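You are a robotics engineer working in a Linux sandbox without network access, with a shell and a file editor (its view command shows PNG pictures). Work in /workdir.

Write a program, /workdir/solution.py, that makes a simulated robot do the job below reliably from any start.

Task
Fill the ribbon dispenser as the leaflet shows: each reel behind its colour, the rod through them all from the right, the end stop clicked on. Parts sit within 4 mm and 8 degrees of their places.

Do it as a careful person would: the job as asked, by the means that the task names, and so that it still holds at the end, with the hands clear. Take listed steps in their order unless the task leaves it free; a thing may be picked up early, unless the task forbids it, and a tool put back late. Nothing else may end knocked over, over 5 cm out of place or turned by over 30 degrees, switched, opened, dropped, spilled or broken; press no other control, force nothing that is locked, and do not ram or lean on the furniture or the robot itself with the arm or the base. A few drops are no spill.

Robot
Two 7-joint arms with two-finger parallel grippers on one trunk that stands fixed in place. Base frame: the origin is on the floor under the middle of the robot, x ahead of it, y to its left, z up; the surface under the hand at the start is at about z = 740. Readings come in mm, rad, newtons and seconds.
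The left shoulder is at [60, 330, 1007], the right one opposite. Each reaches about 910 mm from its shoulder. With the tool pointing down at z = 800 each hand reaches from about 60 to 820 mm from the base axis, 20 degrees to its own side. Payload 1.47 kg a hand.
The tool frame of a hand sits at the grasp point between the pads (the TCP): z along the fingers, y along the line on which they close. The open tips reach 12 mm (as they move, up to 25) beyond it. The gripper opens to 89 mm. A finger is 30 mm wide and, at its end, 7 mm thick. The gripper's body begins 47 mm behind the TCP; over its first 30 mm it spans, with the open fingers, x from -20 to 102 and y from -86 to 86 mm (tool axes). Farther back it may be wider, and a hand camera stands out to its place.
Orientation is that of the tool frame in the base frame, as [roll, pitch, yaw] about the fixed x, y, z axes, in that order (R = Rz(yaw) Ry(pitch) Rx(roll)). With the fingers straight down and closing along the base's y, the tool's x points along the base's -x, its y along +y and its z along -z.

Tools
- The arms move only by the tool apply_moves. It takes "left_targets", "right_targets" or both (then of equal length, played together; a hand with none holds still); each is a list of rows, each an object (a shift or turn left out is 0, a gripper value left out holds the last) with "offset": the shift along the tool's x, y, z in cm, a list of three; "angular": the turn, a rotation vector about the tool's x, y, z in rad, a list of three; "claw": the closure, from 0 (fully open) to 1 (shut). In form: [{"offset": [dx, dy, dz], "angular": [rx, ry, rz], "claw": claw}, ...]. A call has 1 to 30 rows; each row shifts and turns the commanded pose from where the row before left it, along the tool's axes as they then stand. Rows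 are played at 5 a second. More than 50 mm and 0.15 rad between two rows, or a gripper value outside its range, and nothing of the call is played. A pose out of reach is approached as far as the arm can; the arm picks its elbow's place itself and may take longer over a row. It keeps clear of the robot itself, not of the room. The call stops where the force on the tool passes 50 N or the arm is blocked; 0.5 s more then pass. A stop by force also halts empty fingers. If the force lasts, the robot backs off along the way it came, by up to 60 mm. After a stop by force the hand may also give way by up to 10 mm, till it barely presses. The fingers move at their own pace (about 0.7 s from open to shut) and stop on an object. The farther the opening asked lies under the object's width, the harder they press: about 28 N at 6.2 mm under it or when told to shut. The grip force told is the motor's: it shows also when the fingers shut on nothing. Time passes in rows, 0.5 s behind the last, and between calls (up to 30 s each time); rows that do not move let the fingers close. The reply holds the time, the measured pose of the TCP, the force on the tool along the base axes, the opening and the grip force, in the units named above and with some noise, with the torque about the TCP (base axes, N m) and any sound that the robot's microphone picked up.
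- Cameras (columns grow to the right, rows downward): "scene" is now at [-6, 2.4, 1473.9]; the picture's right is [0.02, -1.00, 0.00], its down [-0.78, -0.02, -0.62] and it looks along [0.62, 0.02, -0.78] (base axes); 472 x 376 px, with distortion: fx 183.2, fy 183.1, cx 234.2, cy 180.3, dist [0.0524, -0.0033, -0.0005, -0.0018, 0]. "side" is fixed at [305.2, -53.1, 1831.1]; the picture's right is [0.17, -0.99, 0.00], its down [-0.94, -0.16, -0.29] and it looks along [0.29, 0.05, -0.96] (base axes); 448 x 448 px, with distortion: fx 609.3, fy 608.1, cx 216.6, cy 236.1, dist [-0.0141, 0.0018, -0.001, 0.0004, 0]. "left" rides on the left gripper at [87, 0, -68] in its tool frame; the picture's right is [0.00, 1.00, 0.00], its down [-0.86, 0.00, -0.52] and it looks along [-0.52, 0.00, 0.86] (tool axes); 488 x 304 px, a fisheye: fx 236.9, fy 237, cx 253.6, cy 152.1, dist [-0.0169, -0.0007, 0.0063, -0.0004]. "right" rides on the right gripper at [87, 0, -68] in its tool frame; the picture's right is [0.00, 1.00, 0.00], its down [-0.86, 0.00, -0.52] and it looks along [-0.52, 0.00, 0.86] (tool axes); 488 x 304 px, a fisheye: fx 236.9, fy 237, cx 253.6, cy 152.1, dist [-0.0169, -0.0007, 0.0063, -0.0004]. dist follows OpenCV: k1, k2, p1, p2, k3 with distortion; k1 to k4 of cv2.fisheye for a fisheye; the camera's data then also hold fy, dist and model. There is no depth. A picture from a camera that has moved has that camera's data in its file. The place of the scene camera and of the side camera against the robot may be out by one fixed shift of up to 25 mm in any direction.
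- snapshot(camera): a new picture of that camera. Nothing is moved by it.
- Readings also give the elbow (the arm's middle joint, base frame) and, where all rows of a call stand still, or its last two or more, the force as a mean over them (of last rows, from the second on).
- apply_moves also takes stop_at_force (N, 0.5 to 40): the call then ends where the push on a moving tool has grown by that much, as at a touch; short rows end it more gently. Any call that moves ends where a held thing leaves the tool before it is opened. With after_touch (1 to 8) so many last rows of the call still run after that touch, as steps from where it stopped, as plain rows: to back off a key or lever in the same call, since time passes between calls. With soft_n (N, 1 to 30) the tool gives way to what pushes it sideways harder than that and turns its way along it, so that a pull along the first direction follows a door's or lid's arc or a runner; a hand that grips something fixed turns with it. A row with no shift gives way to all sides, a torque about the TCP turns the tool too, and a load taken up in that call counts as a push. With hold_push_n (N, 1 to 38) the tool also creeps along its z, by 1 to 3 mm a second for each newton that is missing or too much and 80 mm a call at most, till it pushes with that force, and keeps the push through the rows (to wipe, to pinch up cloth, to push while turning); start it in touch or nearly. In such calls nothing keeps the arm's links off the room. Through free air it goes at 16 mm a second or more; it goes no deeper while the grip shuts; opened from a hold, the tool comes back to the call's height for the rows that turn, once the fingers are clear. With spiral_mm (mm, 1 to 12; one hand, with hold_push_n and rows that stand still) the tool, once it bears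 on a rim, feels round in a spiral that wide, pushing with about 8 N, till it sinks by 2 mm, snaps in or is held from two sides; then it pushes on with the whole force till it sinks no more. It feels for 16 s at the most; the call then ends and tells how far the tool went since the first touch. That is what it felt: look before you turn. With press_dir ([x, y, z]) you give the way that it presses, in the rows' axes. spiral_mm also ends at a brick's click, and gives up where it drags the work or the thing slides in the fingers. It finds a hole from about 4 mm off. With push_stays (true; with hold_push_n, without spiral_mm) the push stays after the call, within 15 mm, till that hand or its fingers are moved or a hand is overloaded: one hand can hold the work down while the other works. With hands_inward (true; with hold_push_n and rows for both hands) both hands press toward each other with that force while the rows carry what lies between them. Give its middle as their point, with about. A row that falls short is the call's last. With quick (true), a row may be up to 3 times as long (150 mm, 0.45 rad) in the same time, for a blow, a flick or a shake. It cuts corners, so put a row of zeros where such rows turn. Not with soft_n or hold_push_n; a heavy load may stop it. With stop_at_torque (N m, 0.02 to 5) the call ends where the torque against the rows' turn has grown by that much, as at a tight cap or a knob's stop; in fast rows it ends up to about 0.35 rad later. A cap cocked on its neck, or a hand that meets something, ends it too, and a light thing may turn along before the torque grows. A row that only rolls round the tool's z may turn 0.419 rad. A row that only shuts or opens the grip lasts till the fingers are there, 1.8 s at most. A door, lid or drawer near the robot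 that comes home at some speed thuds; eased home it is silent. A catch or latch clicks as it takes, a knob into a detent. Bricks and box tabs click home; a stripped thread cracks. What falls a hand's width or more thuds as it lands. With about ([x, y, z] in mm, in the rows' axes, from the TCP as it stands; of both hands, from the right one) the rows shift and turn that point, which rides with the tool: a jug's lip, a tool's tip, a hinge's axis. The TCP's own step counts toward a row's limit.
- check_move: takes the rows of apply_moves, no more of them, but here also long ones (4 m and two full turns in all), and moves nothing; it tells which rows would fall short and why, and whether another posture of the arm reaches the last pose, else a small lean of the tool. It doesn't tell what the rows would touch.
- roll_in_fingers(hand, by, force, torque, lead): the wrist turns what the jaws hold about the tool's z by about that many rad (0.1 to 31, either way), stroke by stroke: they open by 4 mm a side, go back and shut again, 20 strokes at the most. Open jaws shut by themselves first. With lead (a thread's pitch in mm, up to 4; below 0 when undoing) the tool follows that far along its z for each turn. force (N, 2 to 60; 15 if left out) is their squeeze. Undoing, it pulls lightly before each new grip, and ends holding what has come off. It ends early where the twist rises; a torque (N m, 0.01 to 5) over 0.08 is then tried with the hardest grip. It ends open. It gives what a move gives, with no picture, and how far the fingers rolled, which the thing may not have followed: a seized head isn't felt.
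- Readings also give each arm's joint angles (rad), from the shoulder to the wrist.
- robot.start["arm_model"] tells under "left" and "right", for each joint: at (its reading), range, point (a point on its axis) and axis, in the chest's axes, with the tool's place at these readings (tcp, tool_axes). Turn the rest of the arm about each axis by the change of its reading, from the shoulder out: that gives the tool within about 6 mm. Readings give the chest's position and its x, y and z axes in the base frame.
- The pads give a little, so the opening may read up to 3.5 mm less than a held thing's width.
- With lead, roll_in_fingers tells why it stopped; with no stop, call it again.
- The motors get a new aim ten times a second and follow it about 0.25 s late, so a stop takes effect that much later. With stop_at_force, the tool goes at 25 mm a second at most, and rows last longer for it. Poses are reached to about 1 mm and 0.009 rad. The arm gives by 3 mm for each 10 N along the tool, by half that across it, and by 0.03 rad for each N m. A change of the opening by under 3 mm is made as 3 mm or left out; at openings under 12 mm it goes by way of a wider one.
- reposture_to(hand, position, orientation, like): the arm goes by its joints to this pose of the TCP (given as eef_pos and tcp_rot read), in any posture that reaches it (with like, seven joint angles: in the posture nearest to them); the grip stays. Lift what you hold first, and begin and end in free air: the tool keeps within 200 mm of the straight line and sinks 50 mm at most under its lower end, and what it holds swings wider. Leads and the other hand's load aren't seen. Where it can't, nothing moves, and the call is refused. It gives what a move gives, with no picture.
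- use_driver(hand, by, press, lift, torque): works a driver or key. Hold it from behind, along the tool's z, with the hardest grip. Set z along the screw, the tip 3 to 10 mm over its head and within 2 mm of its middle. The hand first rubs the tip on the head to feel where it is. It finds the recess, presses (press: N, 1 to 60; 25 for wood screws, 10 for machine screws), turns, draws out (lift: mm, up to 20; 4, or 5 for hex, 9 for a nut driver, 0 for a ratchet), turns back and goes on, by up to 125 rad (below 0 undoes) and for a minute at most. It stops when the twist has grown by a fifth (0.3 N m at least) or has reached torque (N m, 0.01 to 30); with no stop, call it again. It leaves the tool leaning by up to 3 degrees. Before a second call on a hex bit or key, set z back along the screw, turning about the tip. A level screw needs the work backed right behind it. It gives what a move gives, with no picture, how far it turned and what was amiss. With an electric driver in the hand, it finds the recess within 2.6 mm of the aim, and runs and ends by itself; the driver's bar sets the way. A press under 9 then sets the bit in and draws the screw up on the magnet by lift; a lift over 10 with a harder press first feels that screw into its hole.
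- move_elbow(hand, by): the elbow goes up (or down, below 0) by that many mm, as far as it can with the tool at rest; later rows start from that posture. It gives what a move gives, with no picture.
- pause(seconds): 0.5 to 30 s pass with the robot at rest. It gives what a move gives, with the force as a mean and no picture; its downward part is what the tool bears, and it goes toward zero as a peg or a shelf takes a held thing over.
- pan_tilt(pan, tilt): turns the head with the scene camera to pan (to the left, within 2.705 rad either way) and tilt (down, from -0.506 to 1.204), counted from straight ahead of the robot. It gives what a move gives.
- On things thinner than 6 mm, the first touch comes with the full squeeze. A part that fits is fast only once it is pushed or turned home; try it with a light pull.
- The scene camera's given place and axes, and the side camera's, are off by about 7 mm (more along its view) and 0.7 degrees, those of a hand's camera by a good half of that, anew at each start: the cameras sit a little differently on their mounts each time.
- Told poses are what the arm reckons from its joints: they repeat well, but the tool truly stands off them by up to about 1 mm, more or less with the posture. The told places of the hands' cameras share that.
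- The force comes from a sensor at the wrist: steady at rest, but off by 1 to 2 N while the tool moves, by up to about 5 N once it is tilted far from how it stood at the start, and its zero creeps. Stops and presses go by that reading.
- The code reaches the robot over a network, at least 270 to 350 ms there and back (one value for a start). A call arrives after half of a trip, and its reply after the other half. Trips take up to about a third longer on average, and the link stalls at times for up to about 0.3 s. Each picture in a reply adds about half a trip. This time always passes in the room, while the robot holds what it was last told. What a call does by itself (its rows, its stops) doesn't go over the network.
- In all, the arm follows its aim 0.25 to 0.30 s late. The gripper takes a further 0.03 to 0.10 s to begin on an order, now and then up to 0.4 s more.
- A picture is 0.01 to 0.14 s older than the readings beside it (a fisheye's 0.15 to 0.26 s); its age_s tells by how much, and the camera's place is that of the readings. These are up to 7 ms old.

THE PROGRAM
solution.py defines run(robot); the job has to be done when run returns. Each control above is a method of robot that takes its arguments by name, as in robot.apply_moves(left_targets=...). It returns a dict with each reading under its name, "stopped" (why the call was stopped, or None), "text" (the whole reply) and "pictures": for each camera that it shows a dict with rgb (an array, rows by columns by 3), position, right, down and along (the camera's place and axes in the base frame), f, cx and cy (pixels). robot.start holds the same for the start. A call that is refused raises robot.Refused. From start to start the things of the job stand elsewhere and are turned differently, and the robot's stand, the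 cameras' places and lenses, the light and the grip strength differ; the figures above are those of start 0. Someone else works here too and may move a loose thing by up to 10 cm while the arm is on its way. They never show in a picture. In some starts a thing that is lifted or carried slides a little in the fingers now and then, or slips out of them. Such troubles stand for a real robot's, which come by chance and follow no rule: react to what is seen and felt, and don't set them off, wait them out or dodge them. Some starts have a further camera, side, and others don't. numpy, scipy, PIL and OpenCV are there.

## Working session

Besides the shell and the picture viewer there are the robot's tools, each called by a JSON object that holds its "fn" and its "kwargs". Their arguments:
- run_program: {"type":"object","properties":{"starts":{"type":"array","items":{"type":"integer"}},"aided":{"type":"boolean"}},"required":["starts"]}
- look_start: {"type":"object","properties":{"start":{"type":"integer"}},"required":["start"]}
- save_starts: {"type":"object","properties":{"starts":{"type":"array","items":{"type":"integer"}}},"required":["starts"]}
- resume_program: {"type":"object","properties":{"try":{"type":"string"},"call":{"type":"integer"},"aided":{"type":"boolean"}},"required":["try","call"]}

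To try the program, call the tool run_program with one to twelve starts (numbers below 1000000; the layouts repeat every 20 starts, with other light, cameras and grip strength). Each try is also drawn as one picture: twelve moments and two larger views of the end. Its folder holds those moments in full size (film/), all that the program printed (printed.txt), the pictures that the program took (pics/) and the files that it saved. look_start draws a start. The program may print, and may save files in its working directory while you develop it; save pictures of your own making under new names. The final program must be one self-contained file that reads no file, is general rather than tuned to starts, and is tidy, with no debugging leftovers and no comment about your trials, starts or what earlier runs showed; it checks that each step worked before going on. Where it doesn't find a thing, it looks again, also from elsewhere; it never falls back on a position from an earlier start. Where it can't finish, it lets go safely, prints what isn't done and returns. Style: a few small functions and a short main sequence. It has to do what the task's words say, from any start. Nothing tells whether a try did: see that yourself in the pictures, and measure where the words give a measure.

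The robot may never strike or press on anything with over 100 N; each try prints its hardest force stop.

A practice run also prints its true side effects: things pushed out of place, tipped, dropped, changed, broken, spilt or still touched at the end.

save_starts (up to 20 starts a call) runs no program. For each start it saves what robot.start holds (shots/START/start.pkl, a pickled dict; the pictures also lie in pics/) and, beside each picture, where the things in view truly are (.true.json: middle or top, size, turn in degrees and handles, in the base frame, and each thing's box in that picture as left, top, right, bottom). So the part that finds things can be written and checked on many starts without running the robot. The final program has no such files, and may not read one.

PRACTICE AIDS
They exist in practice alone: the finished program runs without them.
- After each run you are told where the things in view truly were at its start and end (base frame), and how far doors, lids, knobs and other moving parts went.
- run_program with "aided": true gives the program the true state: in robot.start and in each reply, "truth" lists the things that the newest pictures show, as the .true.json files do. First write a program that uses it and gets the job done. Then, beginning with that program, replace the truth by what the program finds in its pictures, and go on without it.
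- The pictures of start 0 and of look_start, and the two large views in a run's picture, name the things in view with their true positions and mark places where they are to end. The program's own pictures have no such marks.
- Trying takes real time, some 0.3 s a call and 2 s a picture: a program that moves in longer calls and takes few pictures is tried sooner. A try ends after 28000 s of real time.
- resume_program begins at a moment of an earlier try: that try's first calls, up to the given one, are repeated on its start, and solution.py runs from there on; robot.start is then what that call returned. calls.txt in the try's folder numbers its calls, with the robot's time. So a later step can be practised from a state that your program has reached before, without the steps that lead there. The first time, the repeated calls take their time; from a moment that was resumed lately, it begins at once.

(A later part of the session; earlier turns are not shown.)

```bash
cd /workdir; cat dev/p_task.py
```

```text
# ---------------------------------------------------------------- the job

AXLE = shift(0, 8, 60)
CHEEK = 88.5
ROD_HOME = AXLE @ shift(CHEEK + 11) @ turn('z', 180)
ROD_TIP = np.array([201, 0, 0])
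STOP_HOME = AXLE @ shift(-CHEEK - 11.5, 0, -1)
TRIALS = [(0, 1), (0, 1), (0, 3), (2, 1), (-2, 1), (0, -1)]  # aims, aside and up, for setting one part on another
FOOTPRINT = np.mgrid[-88:89:16, -52:53:13, :1].reshape(3, -1).T


class Failed(Exception):
    """A step did not work; it may be tried again."""


def need(condition, what):
    if not condition:
        raise Failed(what)


def cells_within(pose, half_x, half_y):
    return (abs(apply(inv(pose), GRID)[..., :2]) < [half_x, half_y]).all(-1)


def slot_of(reel):
    return shift((REELS.index(reel) - 2.5) * PITCH, 8, 58)


def standing(pose):
    return shift(z=TABLE - pose[2, 3]) @ pose


def like(pose, other):
    """The pose or its reverse, whichever is nearer to the other."""
    return min(pose, pose @ turn('z', 180), key=lambda each: gap(each, other)[1])


def close_to(a, b, distance, angle):
    return np.less(gap(a, b), (distance, angle)).all()


class Job:
    def __init__(self, robot):
        self.robot = robot
        self.left, self.right = self.hands = Hand(robot, 'left'), Hand(robot, 'right')
        self.views = []
        self.stop_lie = turn('z', -90)
        self.covered = self.barred = self.dispenser = self.parked = None

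    def attempt(self, step, *arguments):
        """Runs a step; if it fails, frees the hands, forgets what was seen, and runs it again."""
        for _ in range(5):
            try:
                self.park()
                step(*arguments)
                return True
            except (Failed, self.robot.Refused) as trouble:
                print(f'Trouble: {trouble}.')
                self.clear_hands()
                self.views = []
        return False

    def clear_hands(self):
        for hand in sorted(self.hands, key=lambda hand: hand.source is not None):
            hand.put_back()
            hand.retire()

    # -- finding and taking things

    def survey(self, x):
        self.clear_hands()
        self.views = []
        for hand in self.hands:
            for y in (340, 180, 20):
                hand.travel(hand.lookout(x, y))
                self.views.append(hand.look())
            hand.retire()
        self.covered = covered_cells(self.views)
        self.barred = barred_cells(self.covered)
        pose = self.spot(DISPENSER, self.views)
        self.dispenser = self.dispenser if pose is None else standing(pose)

    def spot(self, thing, views):
        trough = thing is STOP and cells_within(self.dispenser, 95, 56)
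        return best_fix(thing, views, self.barred | trough)

    def find(self, thing):
        """Where the thing lies by the last survey, or else by a new one from another place."""
        pose = self.spot(thing, self.views) if self.views else None
        for x in (500, 430, 560):
            if pose is None:
                self.survey(x)
                pose = self.spot(thing, self.views)
        need(pose is not None, f'the {thing.name} is not to be seen')
        return pose

    def recheck(self, thing, view, pose):
        """Where the thing is in a new picture: at about the same place, or else anywhere in it."""
        fix = fit(thing, [view], view.match(thing, pose, 16)[1], thing.slack)
        elsewhere = self.spot(thing, [view]) if fix.merit < 0.6 else None
        need(elsewhere is not None or fix.merit > thing.least, f'the {thing.name} is no longer where it was')
        pose = like(fix.pose if elsewhere is None else elsewhere, pose)
        return standing(pose) if thing is DISPENSER else pose

    def track_dispenser(self, view):
        """Follows small shifts of the dispenser; tells whether it was seen."""
        fix = fit(DISPENSER, [view], self.dispenser, (3, 3, 0, 0, 0, 1))
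        if fix.count > 26:
            self.dispenser = fix.pose
        return fix.count > 4

    def inspect(self, hand):
        """Looks at the whole dispenser from above."""
        hand.travel(hand.facing(self.dispenser @ shift(-30 * hand.side, 0, 190)) @ DOWN, step=30)
        view = hand.look()
        self.dispenser = self.recheck(DISPENSER, view, self.dispenser)
        self.track_dispenser(view)
        return view

    def shows(self, view, thing, home):
        """Whether the picture shows the thing at its place in the dispenser."""
        fix = fit(thing, [view], self.dispenser @ home, (2, 2, 0, 0, 0, 2))
        return fix.count > 12 and close_to(fix.pose, self.dispenser @ home, 4, 8)

    def reach_for(self, hand, thing, pose, hold):
        """Brings the open fingers round the thing, looking again and again on the way; gives its pose."""
        width = FULL_WIDTH if thing is DISPENSER else thing.size + 22
        for _ in range(4):
            for height, leeway in ((110, 15), (40, 6), (0, 4)):
                goal = pose @ hold
                if height > 100:
                    need(hand.travel(shift(z=height) @ goal, width=width), f'the {thing.name} is out of reach')
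                else:
                    hand.settle(shift(z=36) @ goal)
                arrived = height > 0 or hand.feel(goal, 5, step=8) < 3
                before, pose = pose, self.recheck(thing, hand.look(), pose)
                if not arrived or gap(before, pose)[0] > leeway:
                    break
            else:
                return pose
        raise Failed(f'the fingers do not get round the {thing.name}')

    def pick_up(self, hand, thing, pose):
        """Grips and lifts the thing that lies between the fingers; gives its pose in the hand."""
        hand.grip(0)
        held, hand.source = inv(hand.pose) @ pose, hand.aim
        self.check_grip(hand, thing)
        hand.rise(CRUISE - hand.aim[2, 3])
        self.check_grip(hand, thing)
        return held

    def check_grip(self, hand, thing):
        need(abs(hand.width - thing.size) < 4, f'the {thing.name} is not in the fingers')

    def line_up(self, hand, thing, held, place):
        """Brings the held thing to a place by the dispenser, and looks till neither has shifted; gives its pose in the hand."""
        hand.travel(shift(z=25) @ self.dispenser @ place @ inv(held), step=30)
        inspected = False
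        for _ in range(6):
            self.check_grip(hand, thing)
            view = hand.look()
            guesses = hand.pose @ held, view.match(thing, hand.pose @ held, 30)[1]
            fix = max((fit(thing, [view], guess, (5, 2, 5, 0, 2, 2), (8, 5, 3, 2)) for guess in guesses), key=lambda fix: fix.count)
            need(fix.merit > 0.5, f'the {thing.name} sits askew in the fingers')
            held = inv(hand.pose) @ fix.pose
            if not (self.track_dispenser(view) or inspected):
                self.inspect(hand)
                inspected = True
                hand.travel(shift(z=25) @ self.dispenser @ place @ inv(held), step=30)
            elif close_to(fix.pose, self.dispenser @ place, 1.3, 3):
                break
            else:
                hand.settle(self.dispenser @ place @ inv(held), step=15)
        return held

    def back_up(self, hand, home, width=0):
        """Sets the fingers against the outer face of a part of the dispenser, 11 mm from the given place."""
        goal = self.dispenser @ home @ shift(-14, 0, 16) @ DOWN
        hand.travel(shift(z=34) @ goal @ shift(42), width=width)
        hand.feel(goal @ shift(42), 4, step=10)
        need(3 < hand.feel(goal, 2.5, step=2) < 18, 'the fingers do not meet the end of the dispenser')

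    # -- the dispenser

    def parking_places(self, room, stop):
        """Places with room for the dispenser and the hands, its strip toward the robot; the handiest first."""
        places = []
        for x, y, yaw in np.mgrid[388:615:12, -104:125:12, -20:21:10].reshape(3, -1).T:
            pose = shift(x, y, TABLE) @ turn('z', yaw - 90)
            spare = room[cell_of(apply(pose, FOOTPRINT))].min()
            if spare > 0:
                hemmed = self.barred[cell_of(apply(pose, [(along, 66, 0) for along in range(-150, 330, 30)]))].any()
                crowded = stop is not None and (abs(apply(inv(like(stop, self.stop_lie)) @ pose, FOOTPRINT)[:, :2] + [40, 0]) < [72, 96]).all(1).any()
                handy = ((x - 490) / 90) ** 2 + ((y - 10) / 80) ** 2 + (yaw / 15) ** 2 + gap(pose, self.dispenser)[0] / 150
                places.append((handy + (max(0, 30 - spare) / 9) ** 2 + 20 * hemmed + 10 * crowded, pose))
        need(places, 'there is no room for the dispenser')
        places.sort(key=lambda pair: pair[0])
        return [pose for cost, pose in places if cost < places[0][0] + 2]

    def plan_carry(self, hand, room, goals):
        """The grip and the way to a parking place: low if the table is clear, else over the other things."""
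        start = self.dispenser
        roomy = GRID[np.unravel_index(np.argmax(np.minimum(room, 115) - norm(GRID - start[:3, 3], axis=-1) / 20), room.shape)]
        for lift, goal in [(22, goal) for goal in goals[:40]] + [(78, goals[0])]:
            hold = min((shift(0, 8, 42.5) @ turn('z', flip) @ DOWN for flip in (0, 180)),
                       key=lambda hold: max(abs(hand.twist(pose @ hold) - 180) for pose in (start, goal)))
            for place in (goal[:3, 3], start[:3, 3], roomy):
                way = [pose @ hold for pose in (start, frame(place, start[:3, :3]), frame(place, goal[:3, :3]), goal)]
                poses = [pose for a, b in zip(way, way[1:]) for pose in hand.between(a, b, 12)]
                if lift > 70 or all(room[cell_of(apply(pose @ inv(hold), FOOTPRINT))].min() > 4 for pose in poses):
                    return hold, [shift(z=lift) @ pose for pose in way], goal

    def park(self):
        """Stands the dispenser where both hands reach it, with its strip toward the robot, unless it still stands there."""
        if self.parked is not None and close_to(self.dispenser, self.parked, 30, 15):
            return
        self.views = []
        self.dispenser = standing(self.find(DISPENSER))
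        room = reach_to(thicker_than(self.covered & ~cells_within(self.dispenser, 118, 68), 10))
        goals = self.parking_places(room, self.spot(STOP, self.views))
        if not any(close_to(goal, self.dispenser, 12, 7) for goal in goals):
            self.carry(room, goals)
        self.parked = self.dispenser

    def carry(self, room, goals):
        hand = self.left if self.dispenser[1, 3] > 0 else self.right
        hold, way, goal = self.plan_carry(hand, room, goals)
        pose = self.reach_for(hand, DISPENSER, self.dispenser, hold)
        need(close_to(pose, self.dispenser, 15, 5), 'the dispenser has been moved')
        hand.grip(0)
        if 45 < hand.width < 62 and hand.move(shift(z=way[0][2, 3] - hand.aim[2, 3]) @ hand.aim, *way[1:], step=15):
            self.dispenser = goal
        if hand.width > 45:
            hand.move(shift(z=TABLE + 42.5 - hand.aim[2, 3]) @ hand.aim, step=8)
        hand.grip(FULL_WIDTH)
        hand.rise(110)
        self.dispenser = self.recheck(DISPENSER, hand.look(), self.dispenser)
        hand.retire()
        need(close_to(self.dispenser, goal, 20, 10), 'the dispenser did not arrive')

    def calibrate(self, hand):
        self.clear_hands()
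        self.inspect(hand)
        strip, views = hand.facing(self.dispenser @ shift(0, -36, 19)), []
        for along, yaw, roll, distance in ((-30, 0, 0, 105), (90, 0, 0, 135), (0, 30, 0, 165), (0, 0, 30, 115), (0, -90, 0, 125), (0, -170, 0, 115)):
            hand.move(strip @ shift(along) @ turn('z', yaw * hand.side) @ turn('x', roll * hand.side) @ DOWN @ shift(z=-distance))
            views.append(hand.look())
        pose, error = calibrate(views, self.dispenser)
        need(error < 2.5, f'the {hand.name} camera does not see the strip steadily')
        self.dispenser = pose

    # -- the reels

    def load(self, hand, reel):
        """Stands a reel in the slot behind its colour, with the fingers set away from the cheek or the last reel."""
        pose = hand.facing(self.find(reel))
        lean = turn('x', np.clip((norm(hand.from_shoulder(pose)) - 620) / 6, 0, 15) * hand.side)
        inward = (5, 3, 3, 0, 3, 5)[REELS.index(reel)]
        held = self.pick_up(hand, reel, self.reach_for(hand, reel, pose, lean @ shift(inward, 0, 14) @ DOWN) @ lean)
        slot = slot_of(reel) @ turn('z', 90 - 90 * hand.side)
        for _ in range(3):
            held = self.line_up(hand, reel, held, shift(z=58) @ slot)
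            if hand.feel(shift(z=-1) @ self.dispenser @ slot @ inv(held), 4) < 14.5:
                hand.let_go(11)
                return
            self.inspect(hand)
        raise Failed(f'the {reel.name} does not go into its slot')

    def fill(self, hand, reels):
        """Loads reels till each of them is seen standing in its slot."""
        (self.right if hand is self.left else self.left).retire()
        for _ in range(len(reels) + 2):
            view = self.inspect(hand)
            missing = [reel for reel in reels if not self.shows(view, reel, slot_of(reel))]
            if not missing:
                return
            self.load(hand, missing[0])
        raise Failed('the reels do not stay in their slots')

    # -- the rod

    def sight_rod(self, held):
        """Measures the held rod and the dispenser from above and from the front with the left camera."""
        self.check_grip(self.right, ROD)
        views = []
        for roll in (0, 38):
            self.left.travel(self.dispenser @ shift(95, 0, 60) @ turn('x', roll) @ DOWN @ shift(z=-125))
            views.append(self.left.look())
        self.dispenser = self.recheck(DISPENSER, views[0], self.dispenser)
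        need(all([anchor(view, self.dispenser) for view in views]), 'the strip is hidden')
        guesses = [self.right.pose @ held @ turn('y', droop) for droop in (0, 4, -4, 8, 12)]
        fix = max((fit(ROD, views, guess, (3, 2, 4, 0, 3, 2), (14, 7, 3, 2)) for guess in guesses), key=lambda fix: fix.count)
        need(fix.merit > 0.45, 'the rod sits askew in the fingers')
        seen = inv(self.right.pose) @ fix.pose
        held = shift(seen[0, 3], 0, seen[2, 3]) @ turn('y', np.degrees(np.arctan2(-seen[2, 0], seen[0, 0])))
        # The pads centre the rod, so where it seems to lie aside, the camera errs, and as much about the dispenser.
        rod = self.right.pose @ held
        error = shift(*apply(rod, ROD_TIP)) @ turn('z', heading(rod) - heading(fix.pose)) @ shift(*-apply(fix.pose, ROD_TIP))
        self.dispenser = error @ self.dispenser
        return held

    def steer_rod(self, held, aside, up):
        """Holds the rod on its line, or this far off it, with the tip just outside the first cheek."""
        hand, rod = self.right, self.dispenser @ ROD_HOME @ shift(-198, aside, up)
        hand.settle(rod @ inv(held), step=10)
        for _ in range(3):
            miss = (apply(inv(rod) @ hand.pose @ held, ROD_TIP) - ROD_TIP) * [0, 1, 1]
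            if norm(miss) > 0.8:
                hand.move(shift(*rod[:3, :3] @ -miss) @ hand.aim)

    def push_rod(self, held, outside, force, step):
        """Slides the rod along the dispenser till it is this far from home; tells whether it got there."""
        way = apply(inv(self.dispenser @ ROD_HOME) @ self.right.pose, held[:3, 3])[0] + outside
        return self.right.feel(shift(*self.dispenser[:3, 0] * way) @ self.right.aim, force, step) < 4

    def pass_cheek(self, held):
        """Takes the rod home through the second cheek, swivelling it in the first one till the tip finds the hole."""
        hand, pivot = self.right, self.dispenser @ AXLE @ shift(CHEEK - 6)
        for up, aside in ((0, 0), (1.1, 0), (0, 1.1), (0, -1.1), (-1.1, 0)):
            swivel = pivot @ nudge([0, 0, 0, 0, up, aside]) @ inv(pivot)
            hand.move(swivel @ hand.aim)
            if self.push_rod(held, 12, 9, 2):
                self.push_rod(held, -2, 6, 2)
                return True
            self.push_rod(held, 30, 9, 3)
            hand.move(inv(swivel) @ hand.aim)
        return False

    def thread(self):
        """Pushes the rod through both cheeks and all reels from the right."""
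        hand = self.right
        self.left.retire()
        held = self.pick_up(hand, ROD, self.reach_for(hand, ROD, self.find(ROD), shift(-6, 0, 17) @ DOWN))
        ready = self.dispenser @ ROD_HOME @ shift(-204) @ inv(held)
        hand.travel(shift(z=35) @ ready, step=20)
        hand.feel(ready, 3, step=8)
        for aside, up in TRIALS:
            for _ in range(3):
                before, held = held, self.sight_rod(held)
                self.steer_rod(held, aside, up)
                if close_to(before, held, 5, 2):
                    break
            self.back_up(self.left, AXLE @ shift(11 - CHEEK), 26)
            through = self.push_rod(held, 176, 5, 2) and self.push_rod(held, 30, 9, 4) and self.pass_cheek(held)
            self.left.back_off()
            if through:
                break
            self.push_rod(held, 202, 10, 5)
        need(through, 'the rod does not go through')
        self.check_grip(hand, ROD)
        hand.let_go()
        hand.back_off()

    # -- the end stop

    def slide_stop_on(self):
        """Sets the end stop loosely on the rod's tip, while the other hand keeps the rod from backing out."""
        hand = self.left
        hold = shift(-8, 0, 18.5) @ DOWN
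        pose = self.reach_for(hand, STOP, like(self.find(STOP), self.stop_lie), hold)
        if hand.look().shows_bore(pose):
            pose = self.reach_for(hand, STOP, pose @ turn('z', 180), hold)
        held = self.pick_up(hand, STOP, pose)
        self.inspect(hand)
        self.back_up(self.right, ROD_HOME)
        self.right.move(self.right.aim @ shift(2))
        for aside, up in TRIALS:
            self.inspect(hand)
            home = STOP_HOME @ shift(0, aside, up)
            held = self.line_up(hand, STOP, held, home @ shift(-22))
            if 2.5 < hand.feel(self.dispenser @ home @ shift(9) @ inv(held), 3, step=3) < 13.5:
                hand.let_go(14)
                hand.move(hand.aim @ shift(28), step=8)
                return
            hand.move(self.dispenser @ home @ shift(-22) @ inv(held), step=5)
        self.stop_lie = pose @ turn('z', 180)
        raise Failed('the end stop does not go on the rod')

    def squeeze(self):
        """Both hands press toward each other, harder step by step, and ease off; tells whether something snapped."""
        def press(distance, count):
            rows = [{'offset': [-distance / 10, 0, 0]}] * count + [{'offset': [0, 0, 0]}] * 3
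            reply = self.robot.apply_moves(left_targets=rows, right_targets=rows)
            for hand in self.hands:
                hand.read(reply)
                hand.aim = hand.pose
            return 'snap' in reply['text']

        free, steps, snapped = self.left.force, 0, False
        while not snapped and steps < 22 and steps - 3 < norm(self.left.force - free) < 47:
            snapped = press(2.2, 1)
            steps += 1
        return press(-2.2, steps) or snapped

    def cap(self):
        """Puts the end stop on the rod's tip and presses it home against the other hand."""
        self.right.retire()
        if self.shows(self.inspect(self.left), STOP, STOP_HOME):
            self.back_up(self.right, ROD_HOME)
        else:
            self.slide_stop_on()
        self.back_up(self.left, STOP_HOME)
        snapped = self.squeeze()
        for hand in self.hands:
            hand.back_off()
        self.right.retire()
        need(snapped and self.shows(self.inspect(self.left), STOP, STOP_HOME), 'the end stop has not clicked on')


def run(robot):
    job = Job(robot)
    left, right = job.hands
    left.unfold()
    right.unfold()
    steps = [('calibrate the left camera', job.calibrate, left),
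             ('calibrate the right camera', job.calibrate, right),
             ('load the left reels', job.fill, left, REELS[:3]),
             ('load the right reels', job.fill, right, REELS[:2:-1]),
             ('check the left reels', job.fill, left, REELS[:3]),
             ('thread the rod', job.thread),
             ('click the end stop on', job.cap)]
    while steps and job.attempt(*steps[0][1:]):
        steps.pop(0)
    job.clear_hands()
    print('Not done: ' + ', '.join(step[0] for step in steps) + '.' if steps else 'The dispenser is filled.')
```

```bash
cd /workdir; cat dev/p_see.py
```

```text
# ---------------------------------------------------------------- shapes
# A thing's x axis runs along the rod. An outline lists the edges of its coloured parts as seen
# from an eye: each row holds a point, the edge's direction, the way out of the part, and the tint.

TINTS = {'red': (-1, 11, 0.55), 'pink': (332, 18, 0.25), 'yellow': (49, 11, 0.5), 'green': (128, 32, 0.35),
         'blue': (226, 15, 0.35), 'purple': (276, 30, 0.35), 'brass': (45, 11, 0.42)}
LAYER = {name: i for i, name in enumerate([*TINTS, 'black'])}
X, Y, Z = np.eye(3)
ANGLES = np.linspace(0, 2 * np.pi, 36, endpoint=False)[:, None]
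RADIAL = np.cos(ANGLES) * Y + np.sin(ANGLES) * Z


def edge(points, along, out, tint):
    columns = np.broadcast_arrays(points, along, out)
    return np.column_stack([*columns, np.full(len(points), LAYER[tint])])


def ring(x, radius, out, tint):
    return edge(x * X + radius * RADIAL, np.cross(X, RADIAL), out, tint)


def flanks(xs, radius, eye, tint):
    """The two lines along which a cylinder turns away from the eye."""
    spread = np.arccos(min(1, radius / np.hypot(eye[1], eye[2])))
    angles = np.arctan2(eye[2], eye[1]) + np.array([-spread, spread])
    return [edge(np.outer(xs, X) + radius * out, X, out, tint) for out in np.outer(np.cos(angles), Y) + np.outer(np.sin(angles), Z)]


def rims(profile, eye, tint):
    """The arcs that a convex turned part, given by (x, radius) corners, has in its silhouette."""
    corners = np.array([(profile[0][0], 0), *profile, (profile[-1][0], 0)], float)
    normals = np.diff(corners, axis=0)[:, ::-1] * [-1, 1]
    normals /= norm(normals, axis=1)[:, None]
    arcs = []
    for (x, radius), a, b in zip(profile, normals, normals[1:]):
        first, second = (n[0] * (eye[0] - x) + n[1] * (RADIAL @ eye - radius) > 0 for n in (a, b))
        arcs.append(ring(x, radius, (a + b)[0] * X + (a + b)[1] * RADIAL, tint)[first != second])
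    return arcs


def strip_outline(eye):
    steps = np.linspace(-6, 6, 4)
    return [edge([(i - 2.5) * PITCH, -36, 18.7] + out * [10, 9.5, 0] + np.outer(steps, np.cross(Z, out)), np.cross(Z, out), out, tint)
            for i, tint in enumerate(COLOURS) for out in (X, -X, Y, -Y)]


def reel_outline(eye, tint):
    parts = flanks([-4, 0, 4], 26.5, eye, tint)
    for end in (-1, 1):
        parts.append(ring(end * 8.5, 28, end * X, tint)[RADIAL @ eye > 28 + 0.3 * norm(eye)])
        if end * eye[0] > 10 + 0.3 * norm(eye):
            parts += [ring(end * 10.1, 24.5, RADIAL, tint), ring(end * 10.1, 11, -RADIAL, tint)[::2]]
    return parts


def rod_outline(eye):
    return (rims([(-11, 11), (11, 11)], eye, 'brass') + flanks(np.linspace(-8, 8, 9), 11, eye, 'brass')
            + flanks(np.linspace(25, 192, 40), 4, eye, 'brass') + [rims([(196, 4), (201, 1.5)], eye, 'brass')[1][::3]])


def stop_outline(eye):
    return rims([(-11, 9), (-9, 11), (11, 11)], eye, 'black') + flanks(np.linspace(-8, 10, 10), 11, eye, 'black')


# rests: the ways it can lie on the table; mark: tint, place and radius of a patch that gives it away;
# yaws: the headings to try; slack: how far a lying thing may differ from its rest, per axis
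Thing = namedtuple('Thing', 'name size outline rests mark yaws slack least')
DISPENSER = Thing('dispenser', 56, strip_outline, [shift(z=TABLE)], ('green', (13, -36, 18.7), 9), range(0, 360, 4), (8, 8, 3, 0, 0, 5), 0.4)
ROD = Thing('rod', 22, rod_outline, [shift(z=TABLE + 28)], ('brass', (0, 0, 0), 11), range(0, 360, 2), (8, 8, 0, 0, 0, 5), 0.38)
STOP = Thing('end stop', 22, stop_outline, [shift(z=TABLE + 19)], ('black', (0, 0, 0), 11), range(0, 360, 15), (8, 8, 0, 0, 0, 15), 0.6)
REELS = [Thing(tint + ' reel', 56, lambda eye, tint=tint: reel_outline(eye, tint), [shift(z=TABLE + 35)],
               (tint, (0, 0, 0), 22), range(0, 180, 10), (8, 8, 3, 0, 0, 10), 0.35) for tint in COLOURS]


# ---------------------------------------------------------------- pictures

def soft(x):
    return np.clip(0.5 + x, 0, 1)


def sample(image, pixels):
    pixels = pixels.astype(np.float32)
    return cv2.remap(image, pixels[..., 0], pixels[..., 1], cv2.INTER_LINEAR)


class View:
    """One picture of a hand's fisheye camera, sorted into tints."""

    def __init__(self, picture, hand):
        self.hand = hand
        axes = Rotation.from_matrix(np.column_stack([picture['right'], picture['down'], picture['along']]))
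        self.told = frame(picture['position'], axes.as_matrix())
        self.focal, self.centre = np.array([picture['f'], picture['fy']]), np.array([picture['cx'], picture['cy']])
        self.lens = np.r_[picture['dist'][::-1], 1]
        rgb = cv2.GaussianBlur(picture['rgb'].astype(np.float32), (0, 0), 0.7)
        for greyness in (0.55, 0.8):
            rgb /= np.median(rgb[(rgb.min(2) > greyness * rgb.max(2)) & (rgb.max(2) > 0.5 * np.median(rgb))], axis=0)
        hue, self.saturation, self.value = cv2.split(cv2.cvtColor(rgb, cv2.COLOR_RGB2HSV))
        red, green, blue = cv2.split(rgb)
        self.shades = {'black': self.value, 'brass': (blue + 0.02) / (green + 0.02), None: rgb.min(2)}
        tints = [soft((spread - abs(wrap(hue - middle))) / 4) * soft((self.saturation - least) / 0.1) * soft((self.value - 0.08) / 0.04)
                 for middle, spread, least in TINTS.values()]
        black = (self.value < 0.4) & (red - blue < 0.02 + 0.15 * self.value) & (self.saturation < 0.45)
        black = ndimage.binary_opening(black, iterations=2)
        self.tints = np.array(tints + [ndimage.binary_dilation(black, iterations=3) & (self.value < 0.55)], np.float32)
        blobs = ndimage.label(black)[0]
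        self.open = ~ndimage.binary_dilation(np.isin(blobs, blobs[-4][blobs[-4] > 0]), iterations=3)
        self.open[:3] = self.open[-20:] = self.open[:, :3] = self.open[:, -3:] = False

    @property
    def pose(self):
        return self.told @ self.hand.mount

    def project(self, points):
        seen = apply(inv(self.pose), points)
        off = np.hypot(seen[..., 0], seen[..., 1]) + 1e-9
        angle = np.arctan2(off, seen[..., 2])
        return seen[..., :2] * (angle * np.polyval(self.lens, angle ** 2) / off)[..., None] * self.focal + self.centre

    def on_plane(self, pixel, z):
        way = (pixel - self.centre) / self.focal
        bent = norm(way) + 1e-9
        angle = bent / np.polyval(self.lens, bent ** 2)
        ray = self.pose[:3, :3] @ np.r_[way * np.sin(angle) / bent, np.cos(angle)]
        return self.pose[:3, 3] + ray * (z - self.pose[2, 3]) / min(ray[2], -1e-3)

    def at(self, image, pixels, *layer):
        u, v = np.moveaxis(np.rint(pixels).astype(int), -1, 0)
        return image[(*layer, v.clip(0, self.open.shape[0] - 1), u.clip(0, self.open.shape[1] - 1))]

    def expect(self, thing, pose):
        """Points of the thing's outline, their pixels, the outward normals there, and their tints."""
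        rows = np.vstack(thing.outline(apply(inv(pose), self.pose[:3, 3])))
        points = rows[:, :3]
        pixels, ahead, beyond = self.project(apply(pose, [points, points + 0.1 * rows[:, 3:6], points + 0.1 * rows[:, 6:9]]))
        normals = (ahead - pixels)[:, ::-1] * [1, -1]
        normals *= (np.sign((normals * (beyond - pixels)).sum(1)) / (norm(normals, axis=1) + 1e-9))[:, None]
        return points, pixels, normals, rows[:, 9].astype(int)

    def edges(self, thing, pose, reach):
        """The edges found within reach of the expected ones, and how many of those are not hidden."""
        points, pixels, normals, tints = self.expect(thing, pose)
        steps = np.arange(-reach - 0.5, reach + 1, 0.5)
        line = pixels[:, None] + normals[:, None] * steps[:, None]
        shade = self.shades.get(thing.mark[0], self.shades[None])
        inner, outer = (sample(shade, line + side * normals[:, None]) for side in (-0.75, 0.75))
        rise = outer - inner
        fits = np.maximum(*(self.at(self.tints, line - depth * normals[:, None], tints[:, None]) for depth in (1.5, 2.5)))
        crest = (rise >= np.roll(rise, 1, 1)) & (rise >= np.roll(rise, -1, 1)) & (rise > 0.015 + 0.05 * outer)
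        merit = (crest * fits * np.sqrt(abs(rise)) * np.exp(-(steps / reach) ** 2))[:, 1:-1]
        each, best = np.arange(len(points)), merit.argmax(1) + 1
        before, top, after = (rise[each, best + k] for k in (-1, 0, 1))
        offset = steps[best] + 0.25 * (before - after) / np.minimum(before - 2 * top + after, -1e-6)
        found = crest[each, best] & (fits[each, best] > 0.5)
        return (points[found], (pixels + normals * offset[:, None])[found], normals[found]), (self.at(self.open, pixels) | found).sum()

    def misfit(self, edges, pose):
        points, pixels, normals = edges
        return ((self.project(apply(pose, points)) - pixels) * normals).sum(1)

    def match(self, thing, pose, reach):
        """Slides the outline over the picture; gives the best score and the pose that goes with it."""
        _, pixels, normals, tints = self.expect(thing, pose)
        slides = np.mgrid[-reach:reach + 1:2, -reach:reach + 1:2].reshape(2, -1).T
        inner, outer = (self.at(self.tints, pixels + side * normals + slides[:, None], tints) for side in (-2.5, 2.5))
        scores = (inner - outer).mean(1)
        place = self.on_plane(self.project(pose[:3, 3]) + slides[scores.argmax()], pose[2, 3])
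        return scores.max(), frame(place, pose[:3, :3])

    def shows_bore(self, pose):
        """Whether the end of the stop that faces this camera is its open one."""
        middle, rim = (np.median(self.at(self.value, self.project(apply(pose, radius * RADIAL - 11 * X)))) for radius in (1.5, 7))
        return middle < 0.55 * rim

    def patches(self, tint, radius, z):
        """The pixels where a patch of this tint and size may lie at this height, the likeliest first."""
        size = 0.6 * radius * self.focal[0] / (self.pose[2, 3] - z)
        layer = self.tints[LAYER[tint]] * self.open
        peaks = cv2.GaussianBlur(layer, (0, 0), size) - cv2.GaussianBlur(layer, (0, 0), 3 * size)
        v, u = np.nonzero((peaks == ndimage.maximum_filter(peaks, int(3 * size))) & (peaks > 0.12))
        return [np.array([u[i], v[i]]) for i in np.argsort(-peaks[v, u])]


Fix = namedtuple('Fix', 'pose merit count')


def fit(thing, views, pose, slack, reaches=(5, 3, 2)):
    """Moves the thing, by about slack on each of its six axes, till its outline lies on the edges seen."""
    def misfit(x):
        moved = pose @ nudge(x[:6] * slack)
        return np.concatenate([view.misfit(edges, moved) + 0.8 * np.tanh(x[6]) for view, (edges, _) in zip(views, seen)] + [x])

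    x = np.zeros(7)
    for reach in reaches:
        seen = [view.edges(thing, pose @ nudge(x[:6] * slack), reach) for view in views]
        x = least_squares(misfit, x, loss='cauchy', f_scale=reach / 4, max_nfev=12).x
    count = (abs(misfit(x)[:-7]) < 0.8).sum()
    return Fix(pose @ nudge(x[:6] * slack), count / max(30, sum(shown for _, shown in seen)), count)


def anchor(view, pose):
    """Corrects the camera's place in this view so that it shows the dispenser at the given pose."""
    fix = fit(DISPENSER, [view], view.match(DISPENSER, pose, 10)[1], (5, 5, 3, 0, 0, 1))
    view.told = pose @ inv(fix.pose) @ view.told
    return fix.merit > 0.6


def calibrate(views, pose):
    """Finds how the camera sits on its hand from several views of the colour strip.

    Gives the dispenser's pose, and how far the view that agrees least with it is off.
    """
    hand = views[0].hand
    rough = [fit(DISPENSER, [view], view.match(DISPENSER, pose, 20)[1], (8, 8, 8, 1, 1, 3)) for view in views]
    seen = [view.edges(DISPENSER, fix.pose, 1.5)[0] for view, fix in zip(views, rough)]

    def misfit(x):
        hand.mount = nudge(x[:6] * [2.5, 2.5, 2.5, 0.25, 0.25, 0.25])
        moved = pose @ shift(x[6], x[7]) @ turn('z', x[8])
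        sways = x[10:].reshape(-1, 3)
        offs = [view.misfit(edges, shift(*sway) @ moved) + x[9] for view, edges, sway in zip(views, seen, sways)]
        return np.concatenate([1.5 * np.concatenate(offs), x[:6], 2 * x[10:]])

    x = least_squares(misfit, np.zeros(10 + 3 * len(views))).x
    misfit(x)
    error = abs(x[10:]).max() if min(fix.count for fix in rough) > 25 else np.inf
    return pose @ shift(x[6], x[7]) @ turn('z', x[8]), error


CELL = 4
GRID = np.stack(np.meshgrid(np.arange(100, 1000, CELL), np.arange(-700, 700, CELL), [TABLE], indexing='ij'), -1)[:, :, 0]


def cell_of(points):
    index = np.rint((np.asarray(points)[..., :2] - GRID[0, 0, :2]) / CELL).astype(int)
    return tuple(np.moveaxis(index.clip(0, np.array(GRID.shape[:2]) - 1), -1, 0))


def reach_to(mask):
    return ndimage.distance_transform_edt(~mask) * CELL


def thicker_than(mask, radius):
    return reach_to(reach_to(~mask) > radius) <= radius


def covered_cells(views):
    """The cells of the table that no view shows bare."""
    bare = np.zeros(GRID.shape[:2], bool)
    for view in views:
        slope = ndimage.gaussian_gradient_magnitude(np.log(view.value + 0.05), 1)
        plain = (slope < 0.022) & (view.saturation < 0.2) & (view.value > 0.4) & view.open
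        blobs = ndimage.label(ndimage.binary_opening(plain, iterations=2))[0]
        table = blobs == np.bincount(blobs.ravel())[1:].argmax() + 1
        bare |= view.at(ndimage.binary_dilation(table), view.project(GRID))
    return ~bare


def search(thing, view, barred):
    """Every place in the picture where the thing may lie, outside the barred cells."""
    tint, mark, radius = thing.mark
    fixes = []
    for rest in thing.rests:
        z = apply(rest, mark)[2]
        pixels = [pixel for pixel in view.patches(tint, radius, z) if not barred[cell_of(view.on_plane(pixel, TABLE))]]
        for pixel in pixels[:4]:
            place = view.on_plane(pixel, z)
            guesses = [shift(*place) @ turn('z', yaw) @ frame(axes=rest[:3, :3]) @ inv(shift(*mark)) for yaw in thing.yaws]
            score, pose = max((view.match(thing, guess, 8) for guess in guesses), key=lambda pair: pair[0])
            if score > 0.25:
                fixes.append(fit(thing, [view], pose, thing.slack))
    return fixes


def barred_cells(covered):
    """Where nothing of the job can lie: off the table, out of reach, or under something as big as the leaflet."""
    return (reach_to(thicker_than(covered, 85)) < 6) | (abs(GRID[..., 0] - 540) > 340) | (abs(GRID[..., 1]) > 620)


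def best_fix(thing, views, barred):
    """The pose at which the thing shows best in these pictures, or None."""
    scored = [(fix.merit * view.match(thing, fix.pose, 0)[0], fix.pose) for view in views for fix in search(thing, view, barred)]
    score, pose = max(scored, key=lambda pair: pair[0], default=(0, None))
    return pose if score > thing.least else None
```

```bash
cd /workdir; sed -n 1,75p runs/016_start68/trace.txt | cut -c1-200; echo ......; sed -n 1,135p runs/016_start71/trace.txt | cut -c1-200
```

```text
   ~ ribbon dispenser [522.0, 72.0, 780.0] -112.0
   ~ pink satin reel [549.0, 335.0, 775.0] 102.0
   ~ yellow satin reel [561.0, 281.0, 775.0] 102.0
   ~ red satin reel [572.0, 228.0, 775.0] 102.0
   ~ purple satin reel [674.0, -203.0, 775.0] 54.0
   ~ green satin reel [642.0, -247.0, 775.0] 54.0
   ~ blue satin reel [610.0, -292.0, 775.0] 54.0
   ~ dispenser rod [473.0, -162.0, 768.0] 20.0
   ~ end stop [357.0, 133.0, 759.0] -178.0
#1 t=5.9 repos l[0] p=[499.9, 339.9, 990.2] F=[-0.1, -0.1, 0.0] w=88.9 g=0.1  
#2 t=7.7 repos r[0] p=[500.0, -338.9, 990.1] F=[0.7, 0.4, -0.3] w=88.9 g=0.0  
>> park
>> find dispenser
>> survey
#3 t=9.2 apply l[3] p=[500.0, 339.9, 990.2] F=[-0.2, 0.2, -0.1] w=88.9 g=0.1  
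#4 snap left -> pic 0 survey 
#5 t=12.1 apply l[7] p=[500.4, 179.8, 990.1] F=[0.0, -0.3, 0.3] w=88.9 g=0.1  
#6 snap left -> pic 1 survey 
#7 t=15.0 apply l[7] p=[501.6, 20.2, 988.9] F=[-0.1, 0.3, -0.5] w=88.9 g=0.1  
#8 snap left -> pic 2 survey 
#9 t=18.7 apply l[11] p=[500.1, 339.6, 990.0] F=[-0.2, -0.1, 0.1] w=88.9 g=0.0  
#10 t=20.3 apply r[3] p=[499.6, -340.8, 990.0] F=[0.1, 0.0, -0.3] w=88.9 g=0.0  
#11 snap right -> pic 3 survey 
#12 t=23.1 apply r[7] p=[500.0, -180.6, 990.6] F=[0.1, -0.1, -0.1] w=88.9 g=0.1  
#13 snap right -> pic 4 survey 
#14 t=26.1 apply r[7] p=[500.2, -20.8, 991.8] F=[0.0, -0.2, -0.3] w=88.9 g=0.1  
#15 snap right -> pic 5 survey 
#16 t=29.8 apply r[11] p=[499.6, -340.9, 989.8] F=[0.0, -0.3, 0.0] w=88.9 g=0.1  
    best_fix dispenser (518.4 69.1 731.6 | 0.00 0.00 -111.92)
    best_fix dispenser (518.4 69.1 731.6 | 0.00 0.00 -111.92)
    best_fix end stop (356.4 132.6 759.0 | 0.00 0.00 -86.16)
>> parking_places
>> calibrate left
>> inspect left
#17 t=36.2 apply l[11] p=[530.8, 97.0, 930.1] F=[-0.5, -0.2, 0.1] w=88.9 g=0.0  
#18 snap left -> pic 6 inspect left
    fit dispenser (517.5 68.7 732.8 | 0.00 0.00 -111.86) 0.94/90
    fit dispenser (519.7 71.4 740.0 | 0.00 0.00 -111.86) 0.69/66
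   ~ ribbon dispenser [454.0, 73.0, 780.0] -107.0
#19 t=38.5 apply l[4] p=[498.3, 112.8, 863.9] F=[-0.2, 0.0, 0.3] w=88.9 g=0.0  
#20 snap left -> pic 7 inspect left
#21 t=41.2 apply l[6] p=[454.7, 0.9, 893.6] F=[-0.2, 0.2, 0.1] w=88.9 g=0.1  
#22 snap left -> pic 8 inspect left
#23 t=44.0 apply l[6] p=[487.1, 84.3, 923.9] F=[0.0, -0.2, 0.0] w=88.9 g=0.0  
#24 snap left -> pic 9 inspect left
#25 t=47.6 apply l[11] p=[434.4, 105.6, 857.9] F=[0.0, 0.0, 0.0] w=88.9 g=0.0  
#26 snap left -> pic 10 inspect left
#27 t=52.7 apply l[18] p=[487.8, 84.6, 883.4] F=[-0.4, 0.3, 0.2] w=88.9 g=0.0  
#28 snap left -> pic 11 inspect left
#29 t=57.0 apply l[13] p=[487.6, 84.7, 874.0] F=[-0.4, 0.2, 0.2] w=88.9 g=0.0  
#30 snap left -> pic 12 inspect left
    calibrate (604.4 53.6 740.0 | 0.00 0.00 -103.25) inf (-0.8 7.7 -0.1 | -0.27 -0.02 -0.00)
!! FAILED in calibrate the left camera does not see the strip steadily
#31 t=64.6 apply l[30] p=[499.9, 340.0, 990.1] F=[-0.4, -0.3, 0.1] w=88.9 g=0.0  
#32 t=65.9 apply l[1] p=[499.9, 339.9, 990.1] F=[-0.2, 0.1, 0.1] w=88.9 g=0.0  
>> park
>> calibrate left
>> inspect left
#33 t=69.1 apply l[11] p=[532.2, 99.5, 929.8] F=[-0.2, 0.0, 0.2] w=88.9 g=0.0  
#34 snap left -> pic 13 inspect left
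    fit dispenser (501.9 78.5 740.0 | 0.00 0.00 -111.86) 0.00/0
    best_fix dispenser (443.5 62.7 738.0 | 0.00 0.00 -107.08)
    fit dispenser (444.8 63.6 740.0 | 0.00 0.00 -107.09) 0.71/68
#35 t=72.0 apply l[6] p=[420.7, 102.5, 863.1] F=[-0.4, 0.1, 0.1] w=88.9 g=0.2  
#36 snap left -> pic 14 inspect left
#37 t=74.6 apply l[6] p=[385.4, -12.6, 893.4] F=[-0.2, 0.0, 0.1] w=88.9 g=0.0  
#38 snap left -> pic 15 inspect left
#39 t=77.5 apply l[7] p=[411.6, 73.6, 923.1] F=[-0.3, 0.0, -0.2] w=88.9 g=0.2  
#40 snap left -> pic 16 inspect left
#41 t=81.0 apply l[10] p=[356.7, 90.3, 857.4] F=[-0.3, 0.3, 0.0] w=88.9 g=0.1  
#42 snap left -> pic 17 inspect left
#43 t=86.3 apply l[19] p=[412.1, 72.9, 883.5] F=[-0.2, 0.2, 0.1] w=88.9 g=0.0  
#44 snap left -> pic 18 inspect left
#45 t=90.5 apply l[13] p=[412.8, 73.7, 873.4] F=[0.1, -0.1, 0.1] w=88.9 g=0.1  
#46 snap left -> pic 19 inspect left
......
   ~ ribbon dispenser [542.0, 79.0, 780.0] -1.0
   ~ pink satin reel [671.0, 363.0, 775.0] 61.0
   ~ yellow satin reel [645.0, 315.0, 775.0] 61.0
   ~ red satin reel [618.0, 267.0, 775.0] 61.0
   ~ purple satin reel [534.0, -30.0, 775.0] 75.0
   ~ green satin reel [520.0, -83.0, 775.0] 75.0
   ~ blue satin reel [506.0, -136.0, 775.0] 75.0
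   ~ dispenser rod [389.0, -134.0, 768.0] -8.0
   ~ end stop [382.0, 229.0, 759.0] 160.0
#1 t=5.8 repos l[0] p=[500.0, 340.1, 989.5] F=[0.0, -0.5, 0.1] w=88.8 g=0.0  
#2 t=11.7 repos r[0] p=[500.3, -340.3, 990.6] F=[-0.1, -0.1, -0.2] w=88.8 g=0.0  
>> park
>> find dispenser
>> survey
#3 t=13.2 apply l[3] p=[500.0, 340.2, 990.8] F=[-0.3, -0.5, 0.0] w=88.8 g=0.2  
#4 snap left -> pic 0 survey 
#5 t=16.0 apply l[7] p=[499.3, 179.7, 990.7] F=[-0.3, -0.4, 0.4] w=88.8 g=0.1  
#6 snap left -> pic 1 survey 
#7 t=18.9 apply l[7] p=[498.8, 20.1, 990.4] F=[-0.6, -0.2, -0.3] w=88.8 g=0.0  
#8 snap left -> pic 2 survey 
#9 t=22.5 apply l[11] p=[499.5, 339.2, 990.8] F=[-0.2, -0.5, 0.0] w=88.8 g=0.1  
#10 t=24.0 apply r[3] p=[500.2, -339.3, 989.3] F=[-0.2, -0.2, -0.2] w=88.8 g=0.1  
#11 snap right -> pic 3 survey 
#12 t=26.8 apply r[7] p=[499.1, -179.4, 989.9] F=[-0.4, -0.3, 0.0] w=88.8 g=0.1  
#13 snap right -> pic 4 survey 
#14 t=29.7 apply r[7] p=[499.1, -20.1, 989.6] F=[0.0, 0.3, -0.1] w=88.8 g=0.1  
#15 snap right -> pic 5 survey 
#16 t=33.3 apply r[11] p=[499.3, -339.9, 989.4] F=[0.0, -0.2, 0.0] w=88.8 g=0.1  
    best_fix dispenser (544.2 79.6 735.0 | 0.00 0.00 0.08)
    best_fix dispenser (544.2 79.6 735.0 | 0.00 0.00 0.08)
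    best_fix end stop (373.9 224.4 759.0 | 0.00 0.00 68.99)
>> parking_places
>> carry
>> plan_carry left
>> reach_for left dispenser
#17 t=42.1 apply l[16] p=[543.8, 86.8, 893.2] F=[-0.1, -0.2, 0.1] w=88.8 g=0.2  
#18 snap left -> pic 6 reach_for left dispenser
    fit dispenser (547.1 81.5 748.2 | 0.00 0.00 -0.90) 0.94/90
#19 t=44.3 apply l[4] p=[546.4, 89.0, 818.6] F=[-0.2, 0.3, 0.0] w=88.8 g=0.1  
#20 t=45.8 apply l[3] p=[547.9, 88.9, 818.9] F=[-0.1, 0.4, -0.1] w=88.8 g=0.1  
#21 t=47.3 apply l[3] p=[546.6, 89.8, 819.0] F=[-0.2, 0.2, -0.3] w=88.8 g=0.3  
#22 snap left -> pic 7 reach_for left dispenser
    fit dispenser (546.9 81.6 748.6 | 0.00 0.00 -0.90) 0.84/81
#23 t=49.3 apply l[3] p=[547.6, 89.0, 818.1] F=[-0.2, 0.3, -0.2] w=88.8 g=0.1  
#24 t=52.0 apply l[7] p=[546.9, 89.3, 782.0] F=[-0.2, 0.0, 0.2] w=88.8 g=0.0 {'stop_at_force': 5} 
#25 snap left -> pic 8 reach_for left dispenser
    fit dispenser (546.7 80.8 748.0 | 0.00 0.00 -1.02) 0.46/42
    best_fix dispenser None
#26 t=54.7 apply l[1] p=[546.9, 86.7, 783.2] F=[-1.0, -2.8, 2.0] w=52.1 g=28.1  
   ~ ribbon dispenser [532.0, 129.0, 801.0] -86.0
#27 t=61.6 apply l[30] p=[539.7, 124.3, 804.5] F=[-0.3, -0.2, -10.8] w=52.1 g=27.7  
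#28 t=63.3 apply l[4] p=[540.4, 124.2, 803.6] F=[-0.1, -0.1, -10.6] w=52.1 g=27.0  
   ~ ribbon dispenser [533.0, 129.0, 780.0] -90.0
#29 t=65.2 apply l[5] p=[540.4, 124.0, 783.0] F=[-1.1, 0.2, -8.5] w=52.1 g=27.6  
#30 t=66.7 apply l[1] p=[540.4, 123.5, 782.1] F=[-0.1, 0.1, 0.2] w=88.8 g=0.0  
#31 t=68.9 apply l[7] p=[540.2, 124.0, 892.0] F=[-0.4, -0.2, -0.6] w=88.8 g=0.0  
#32 snap left -> pic 9 reach_for left dispenser
    fit dispenser (536.3 124.0 748.2 | 0.00 0.00 -89.95) 0.96/92
#33 t=76.2 apply l[29] p=[500.7, 340.3, 990.1] F=[-0.3, -0.6, -0.2] w=88.8 g=0.0  
>> calibrate left
>> inspect left
#34 t=78.9 apply l[9] p=[537.2, 154.3, 929.5] F=[-0.4, 0.2, -0.2] w=88.8 g=0.1  
#35 snap left -> pic 10 inspect left
    fit dispenser (528.9 133.2 747.2 | 0.00 0.00 -89.86) 0.95/91
    fit dispenser (527.5 130.4 740.0 | 0.00 0.00 -89.87) 0.77/74
   ~ ribbon dispenser [600.0, 112.0, 780.0] -89.0
#36 t=81.3 apply l[5] p=[492.1, 160.0, 863.8] F=[0.1, 0.0, -0.1] w=88.8 g=0.1  
#37 snap left -> pic 11 inspect left
#38 t=84.0 apply l[6] p=[492.5, 40.4, 893.5] F=[-0.3, 0.1, 0.2] w=88.8 g=0.0  
#39 snap left -> pic 12 inspect left
#40 t=86.8 apply l[7] p=[492.5, 130.5, 923.9] F=[-0.2, -0.1, -0.2] w=88.8 g=0.0  
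#41 snap left -> pic 13 inspect left
#42 t=90.5 apply l[11] p=[434.9, 130.0, 859.0] F=[0.6, 0.5, 0.0] w=88.8 g=0.2  
#43 snap left -> pic 14 inspect left
#44 t=95.7 apply l[19] p=[493.0, 130.0, 883.4] F=[-0.2, -0.1, -0.2] w=88.8 g=0.1  
#45 snap left -> pic 15 inspect left
#46 t=99.7 apply l[13] p=[492.5, 130.2, 873.4] F=[-0.2, 0.0, -0.4] w=88.8 g=0.0  
#47 snap left -> pic 16 inspect left
    calibrate (527.5 130.4 740.0 | 0.00 0.00 -89.87) inf (0.0 0.0 0.0 | 0.00 0.00 0.00)
!! FAILED in calibrate the left camera does not see the strip steadily
#48 t=106.8 apply l[28] p=[501.8, 340.5, 989.4] F=[-0.4, -0.7, -0.3] w=88.8 g=0.0  
>> park
>> calibrate left
>> inspect left
#49 t=109.5 apply l[9] p=[529.1, 160.3, 929.7] F=[-0.3, -0.1, 0.1] w=88.8 g=0.2  
#50 snap left -> pic 17 inspect left
    fit dispenser (509.0 150.8 740.0 | 0.00 0.00 -89.87) 0.00/0
    best_fix dispenser (596.0 115.9 747.4 | 0.00 0.00 -89.39)
    fit dispenser (596.9 112.3 740.0 | 0.00 0.00 -89.35) 0.76/73
#51 t=112.0 apply l[4] p=[561.7, 141.6, 863.4] F=[-0.3, 0.0, -0.3] w=88.8 g=0.0  
#52 snap left -> pic 18 inspect left
#53 t=114.6 apply l[6] p=[563.4, 22.3, 893.9] F=[-0.2, 0.0, 0.2] w=88.8 g=0.1  
#54 snap left -> pic 19 inspect left
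#55 t=117.4 apply l[6] p=[562.3, 112.0, 923.5] F=[-0.1, 0.2, -0.1] w=88.8 g=0.1  
#56 snap left -> pic 20 inspect left
#57 t=121.0 apply l[11] p=[504.9, 111.7, 858.4] F=[0.7, 0.6, -0.1] w=88.8 g=0.0  
#58 snap left -> pic 21 inspect left
#59 t=126.1 apply l[18] p=[562.2, 112.1, 884.0] F=[-0.1, -0.6, -0.2] w=88.8 g=0.1  
#60 snap left -> pic 22 inspect left
#61 t=130.1 apply l[13] p=[562.0, 112.2, 873.6] F=[0.3, -0.3, -0.2] w=88.8 g=0.0  
#62 snap left -> pic 23 inspect left
    calibrate (599.5 111.4 740.0 | 0.00 0.00 -89.29) 0.31 (3.3 -1.7 9.0 | -0.43 0.07 -0.09)
>> park
>> find dispenser
>> survey
#63 t=137.3 apply l[28] p=[501.7, 340.4, 989.1] F=[-0.3, -0.8, -0.1] w=88.8 g=0.0  
#64 t=138.7 apply l[3] p=[501.6, 340.4, 989.0] F=[-0.3, -0.8, -0.1] w=88.8 g=0.1  
#65 snap left -> pic 24 survey 
#66 t=141.6 apply l[7] p=[501.5, 180.3, 990.3] F=[-0.4, -0.5, -0.6] w=88.8 g=0.0  
#67 snap left -> pic 25 survey 
#68 t=144.4 apply l[7] p=[501.7, 20.4, 989.9] F=[-0.7, -0.6, -0.2] w=88.8 g=0.1  
#69 snap left -> pic 26 survey 
#70 t=148.0 apply l[11] p=[501.8, 340.1, 989.6] F=[-0.4, -0.6, -0.3] w=88.8 g=0.2  
#71 t=149.5 apply r[3] p=[499.4, -339.6, 989.4] F=[0.4, -0.2, -0.1] w=88.8 g=0.1  
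#72 snap right -> pic 27 survey 
#73 t=152.4 apply r[7] p=[499.6, -178.9, 989.4] F=[0.0, -0.1, 0.3] w=88.8 g=0.1  
#74 snap right -> pic 28 survey 
#75 t=155.2 apply r[7] p=[498.8, -19.4, 989.6] F=[0.1, -0.2, -0.1] w=88.8 g=0.1  
#76 snap right -> pic 29 survey 
#77 t=158.8 apply r[11] p=[499.1, -338.8, 989.9] F=[0.0, -0.1, -0.2] w=88.8 g=0.1  
    best_fix dispenser (599.7 110.8 740.3 | 0.00 0.00 -89.26)
    best_fix dispenser (599.7 110.8 740.3 | 0.00 0.00 -89.26)
    best_fix end stop (380.6 225.4 759.0 | 0.00 0.00 69.16)
>> parking_places
>> calibrate right
>> inspect right
#78 t=167.6 apply r[17] p=[598.4, 82.2, 929.3] F=[0.2, 0.1, 0.1] w=88.8 g=0.0  
#79 snap right -> pic 30 inspect right
    fit dispenser (603.2 110.3 737.4 | 0.00 0.00 -88.97) 0.96/92
    fit dispenser (603.5 109.3 740.0 | 0.00 0.00 -88.94) 0.92/88
#80 t=169.8 apply r[4] p=[566.5, 80.1, 863.4] F=[0.3, 0.2, 0.0] w=88.8 g=0.1  
#81 snap right -> pic 31 inspect right
#82 t=172.3 apply r[6] p=[563.7, 174.4, 887.0] F=[0.3, 0.1, 0.0] w=88.8 g=0.1  right hand out of reach, approached as far as the arm can: row 4 (row 4: the arm is stretched; short by 27.0 mm and 0.0 r
#83 snap right -> pic 32 inspect right
#84 t=175.2 apply r[7] p=[567.9, 107.6, 924.5] F=[0.1, 0.2, -0.3] w=88.8 g=0.0  
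```

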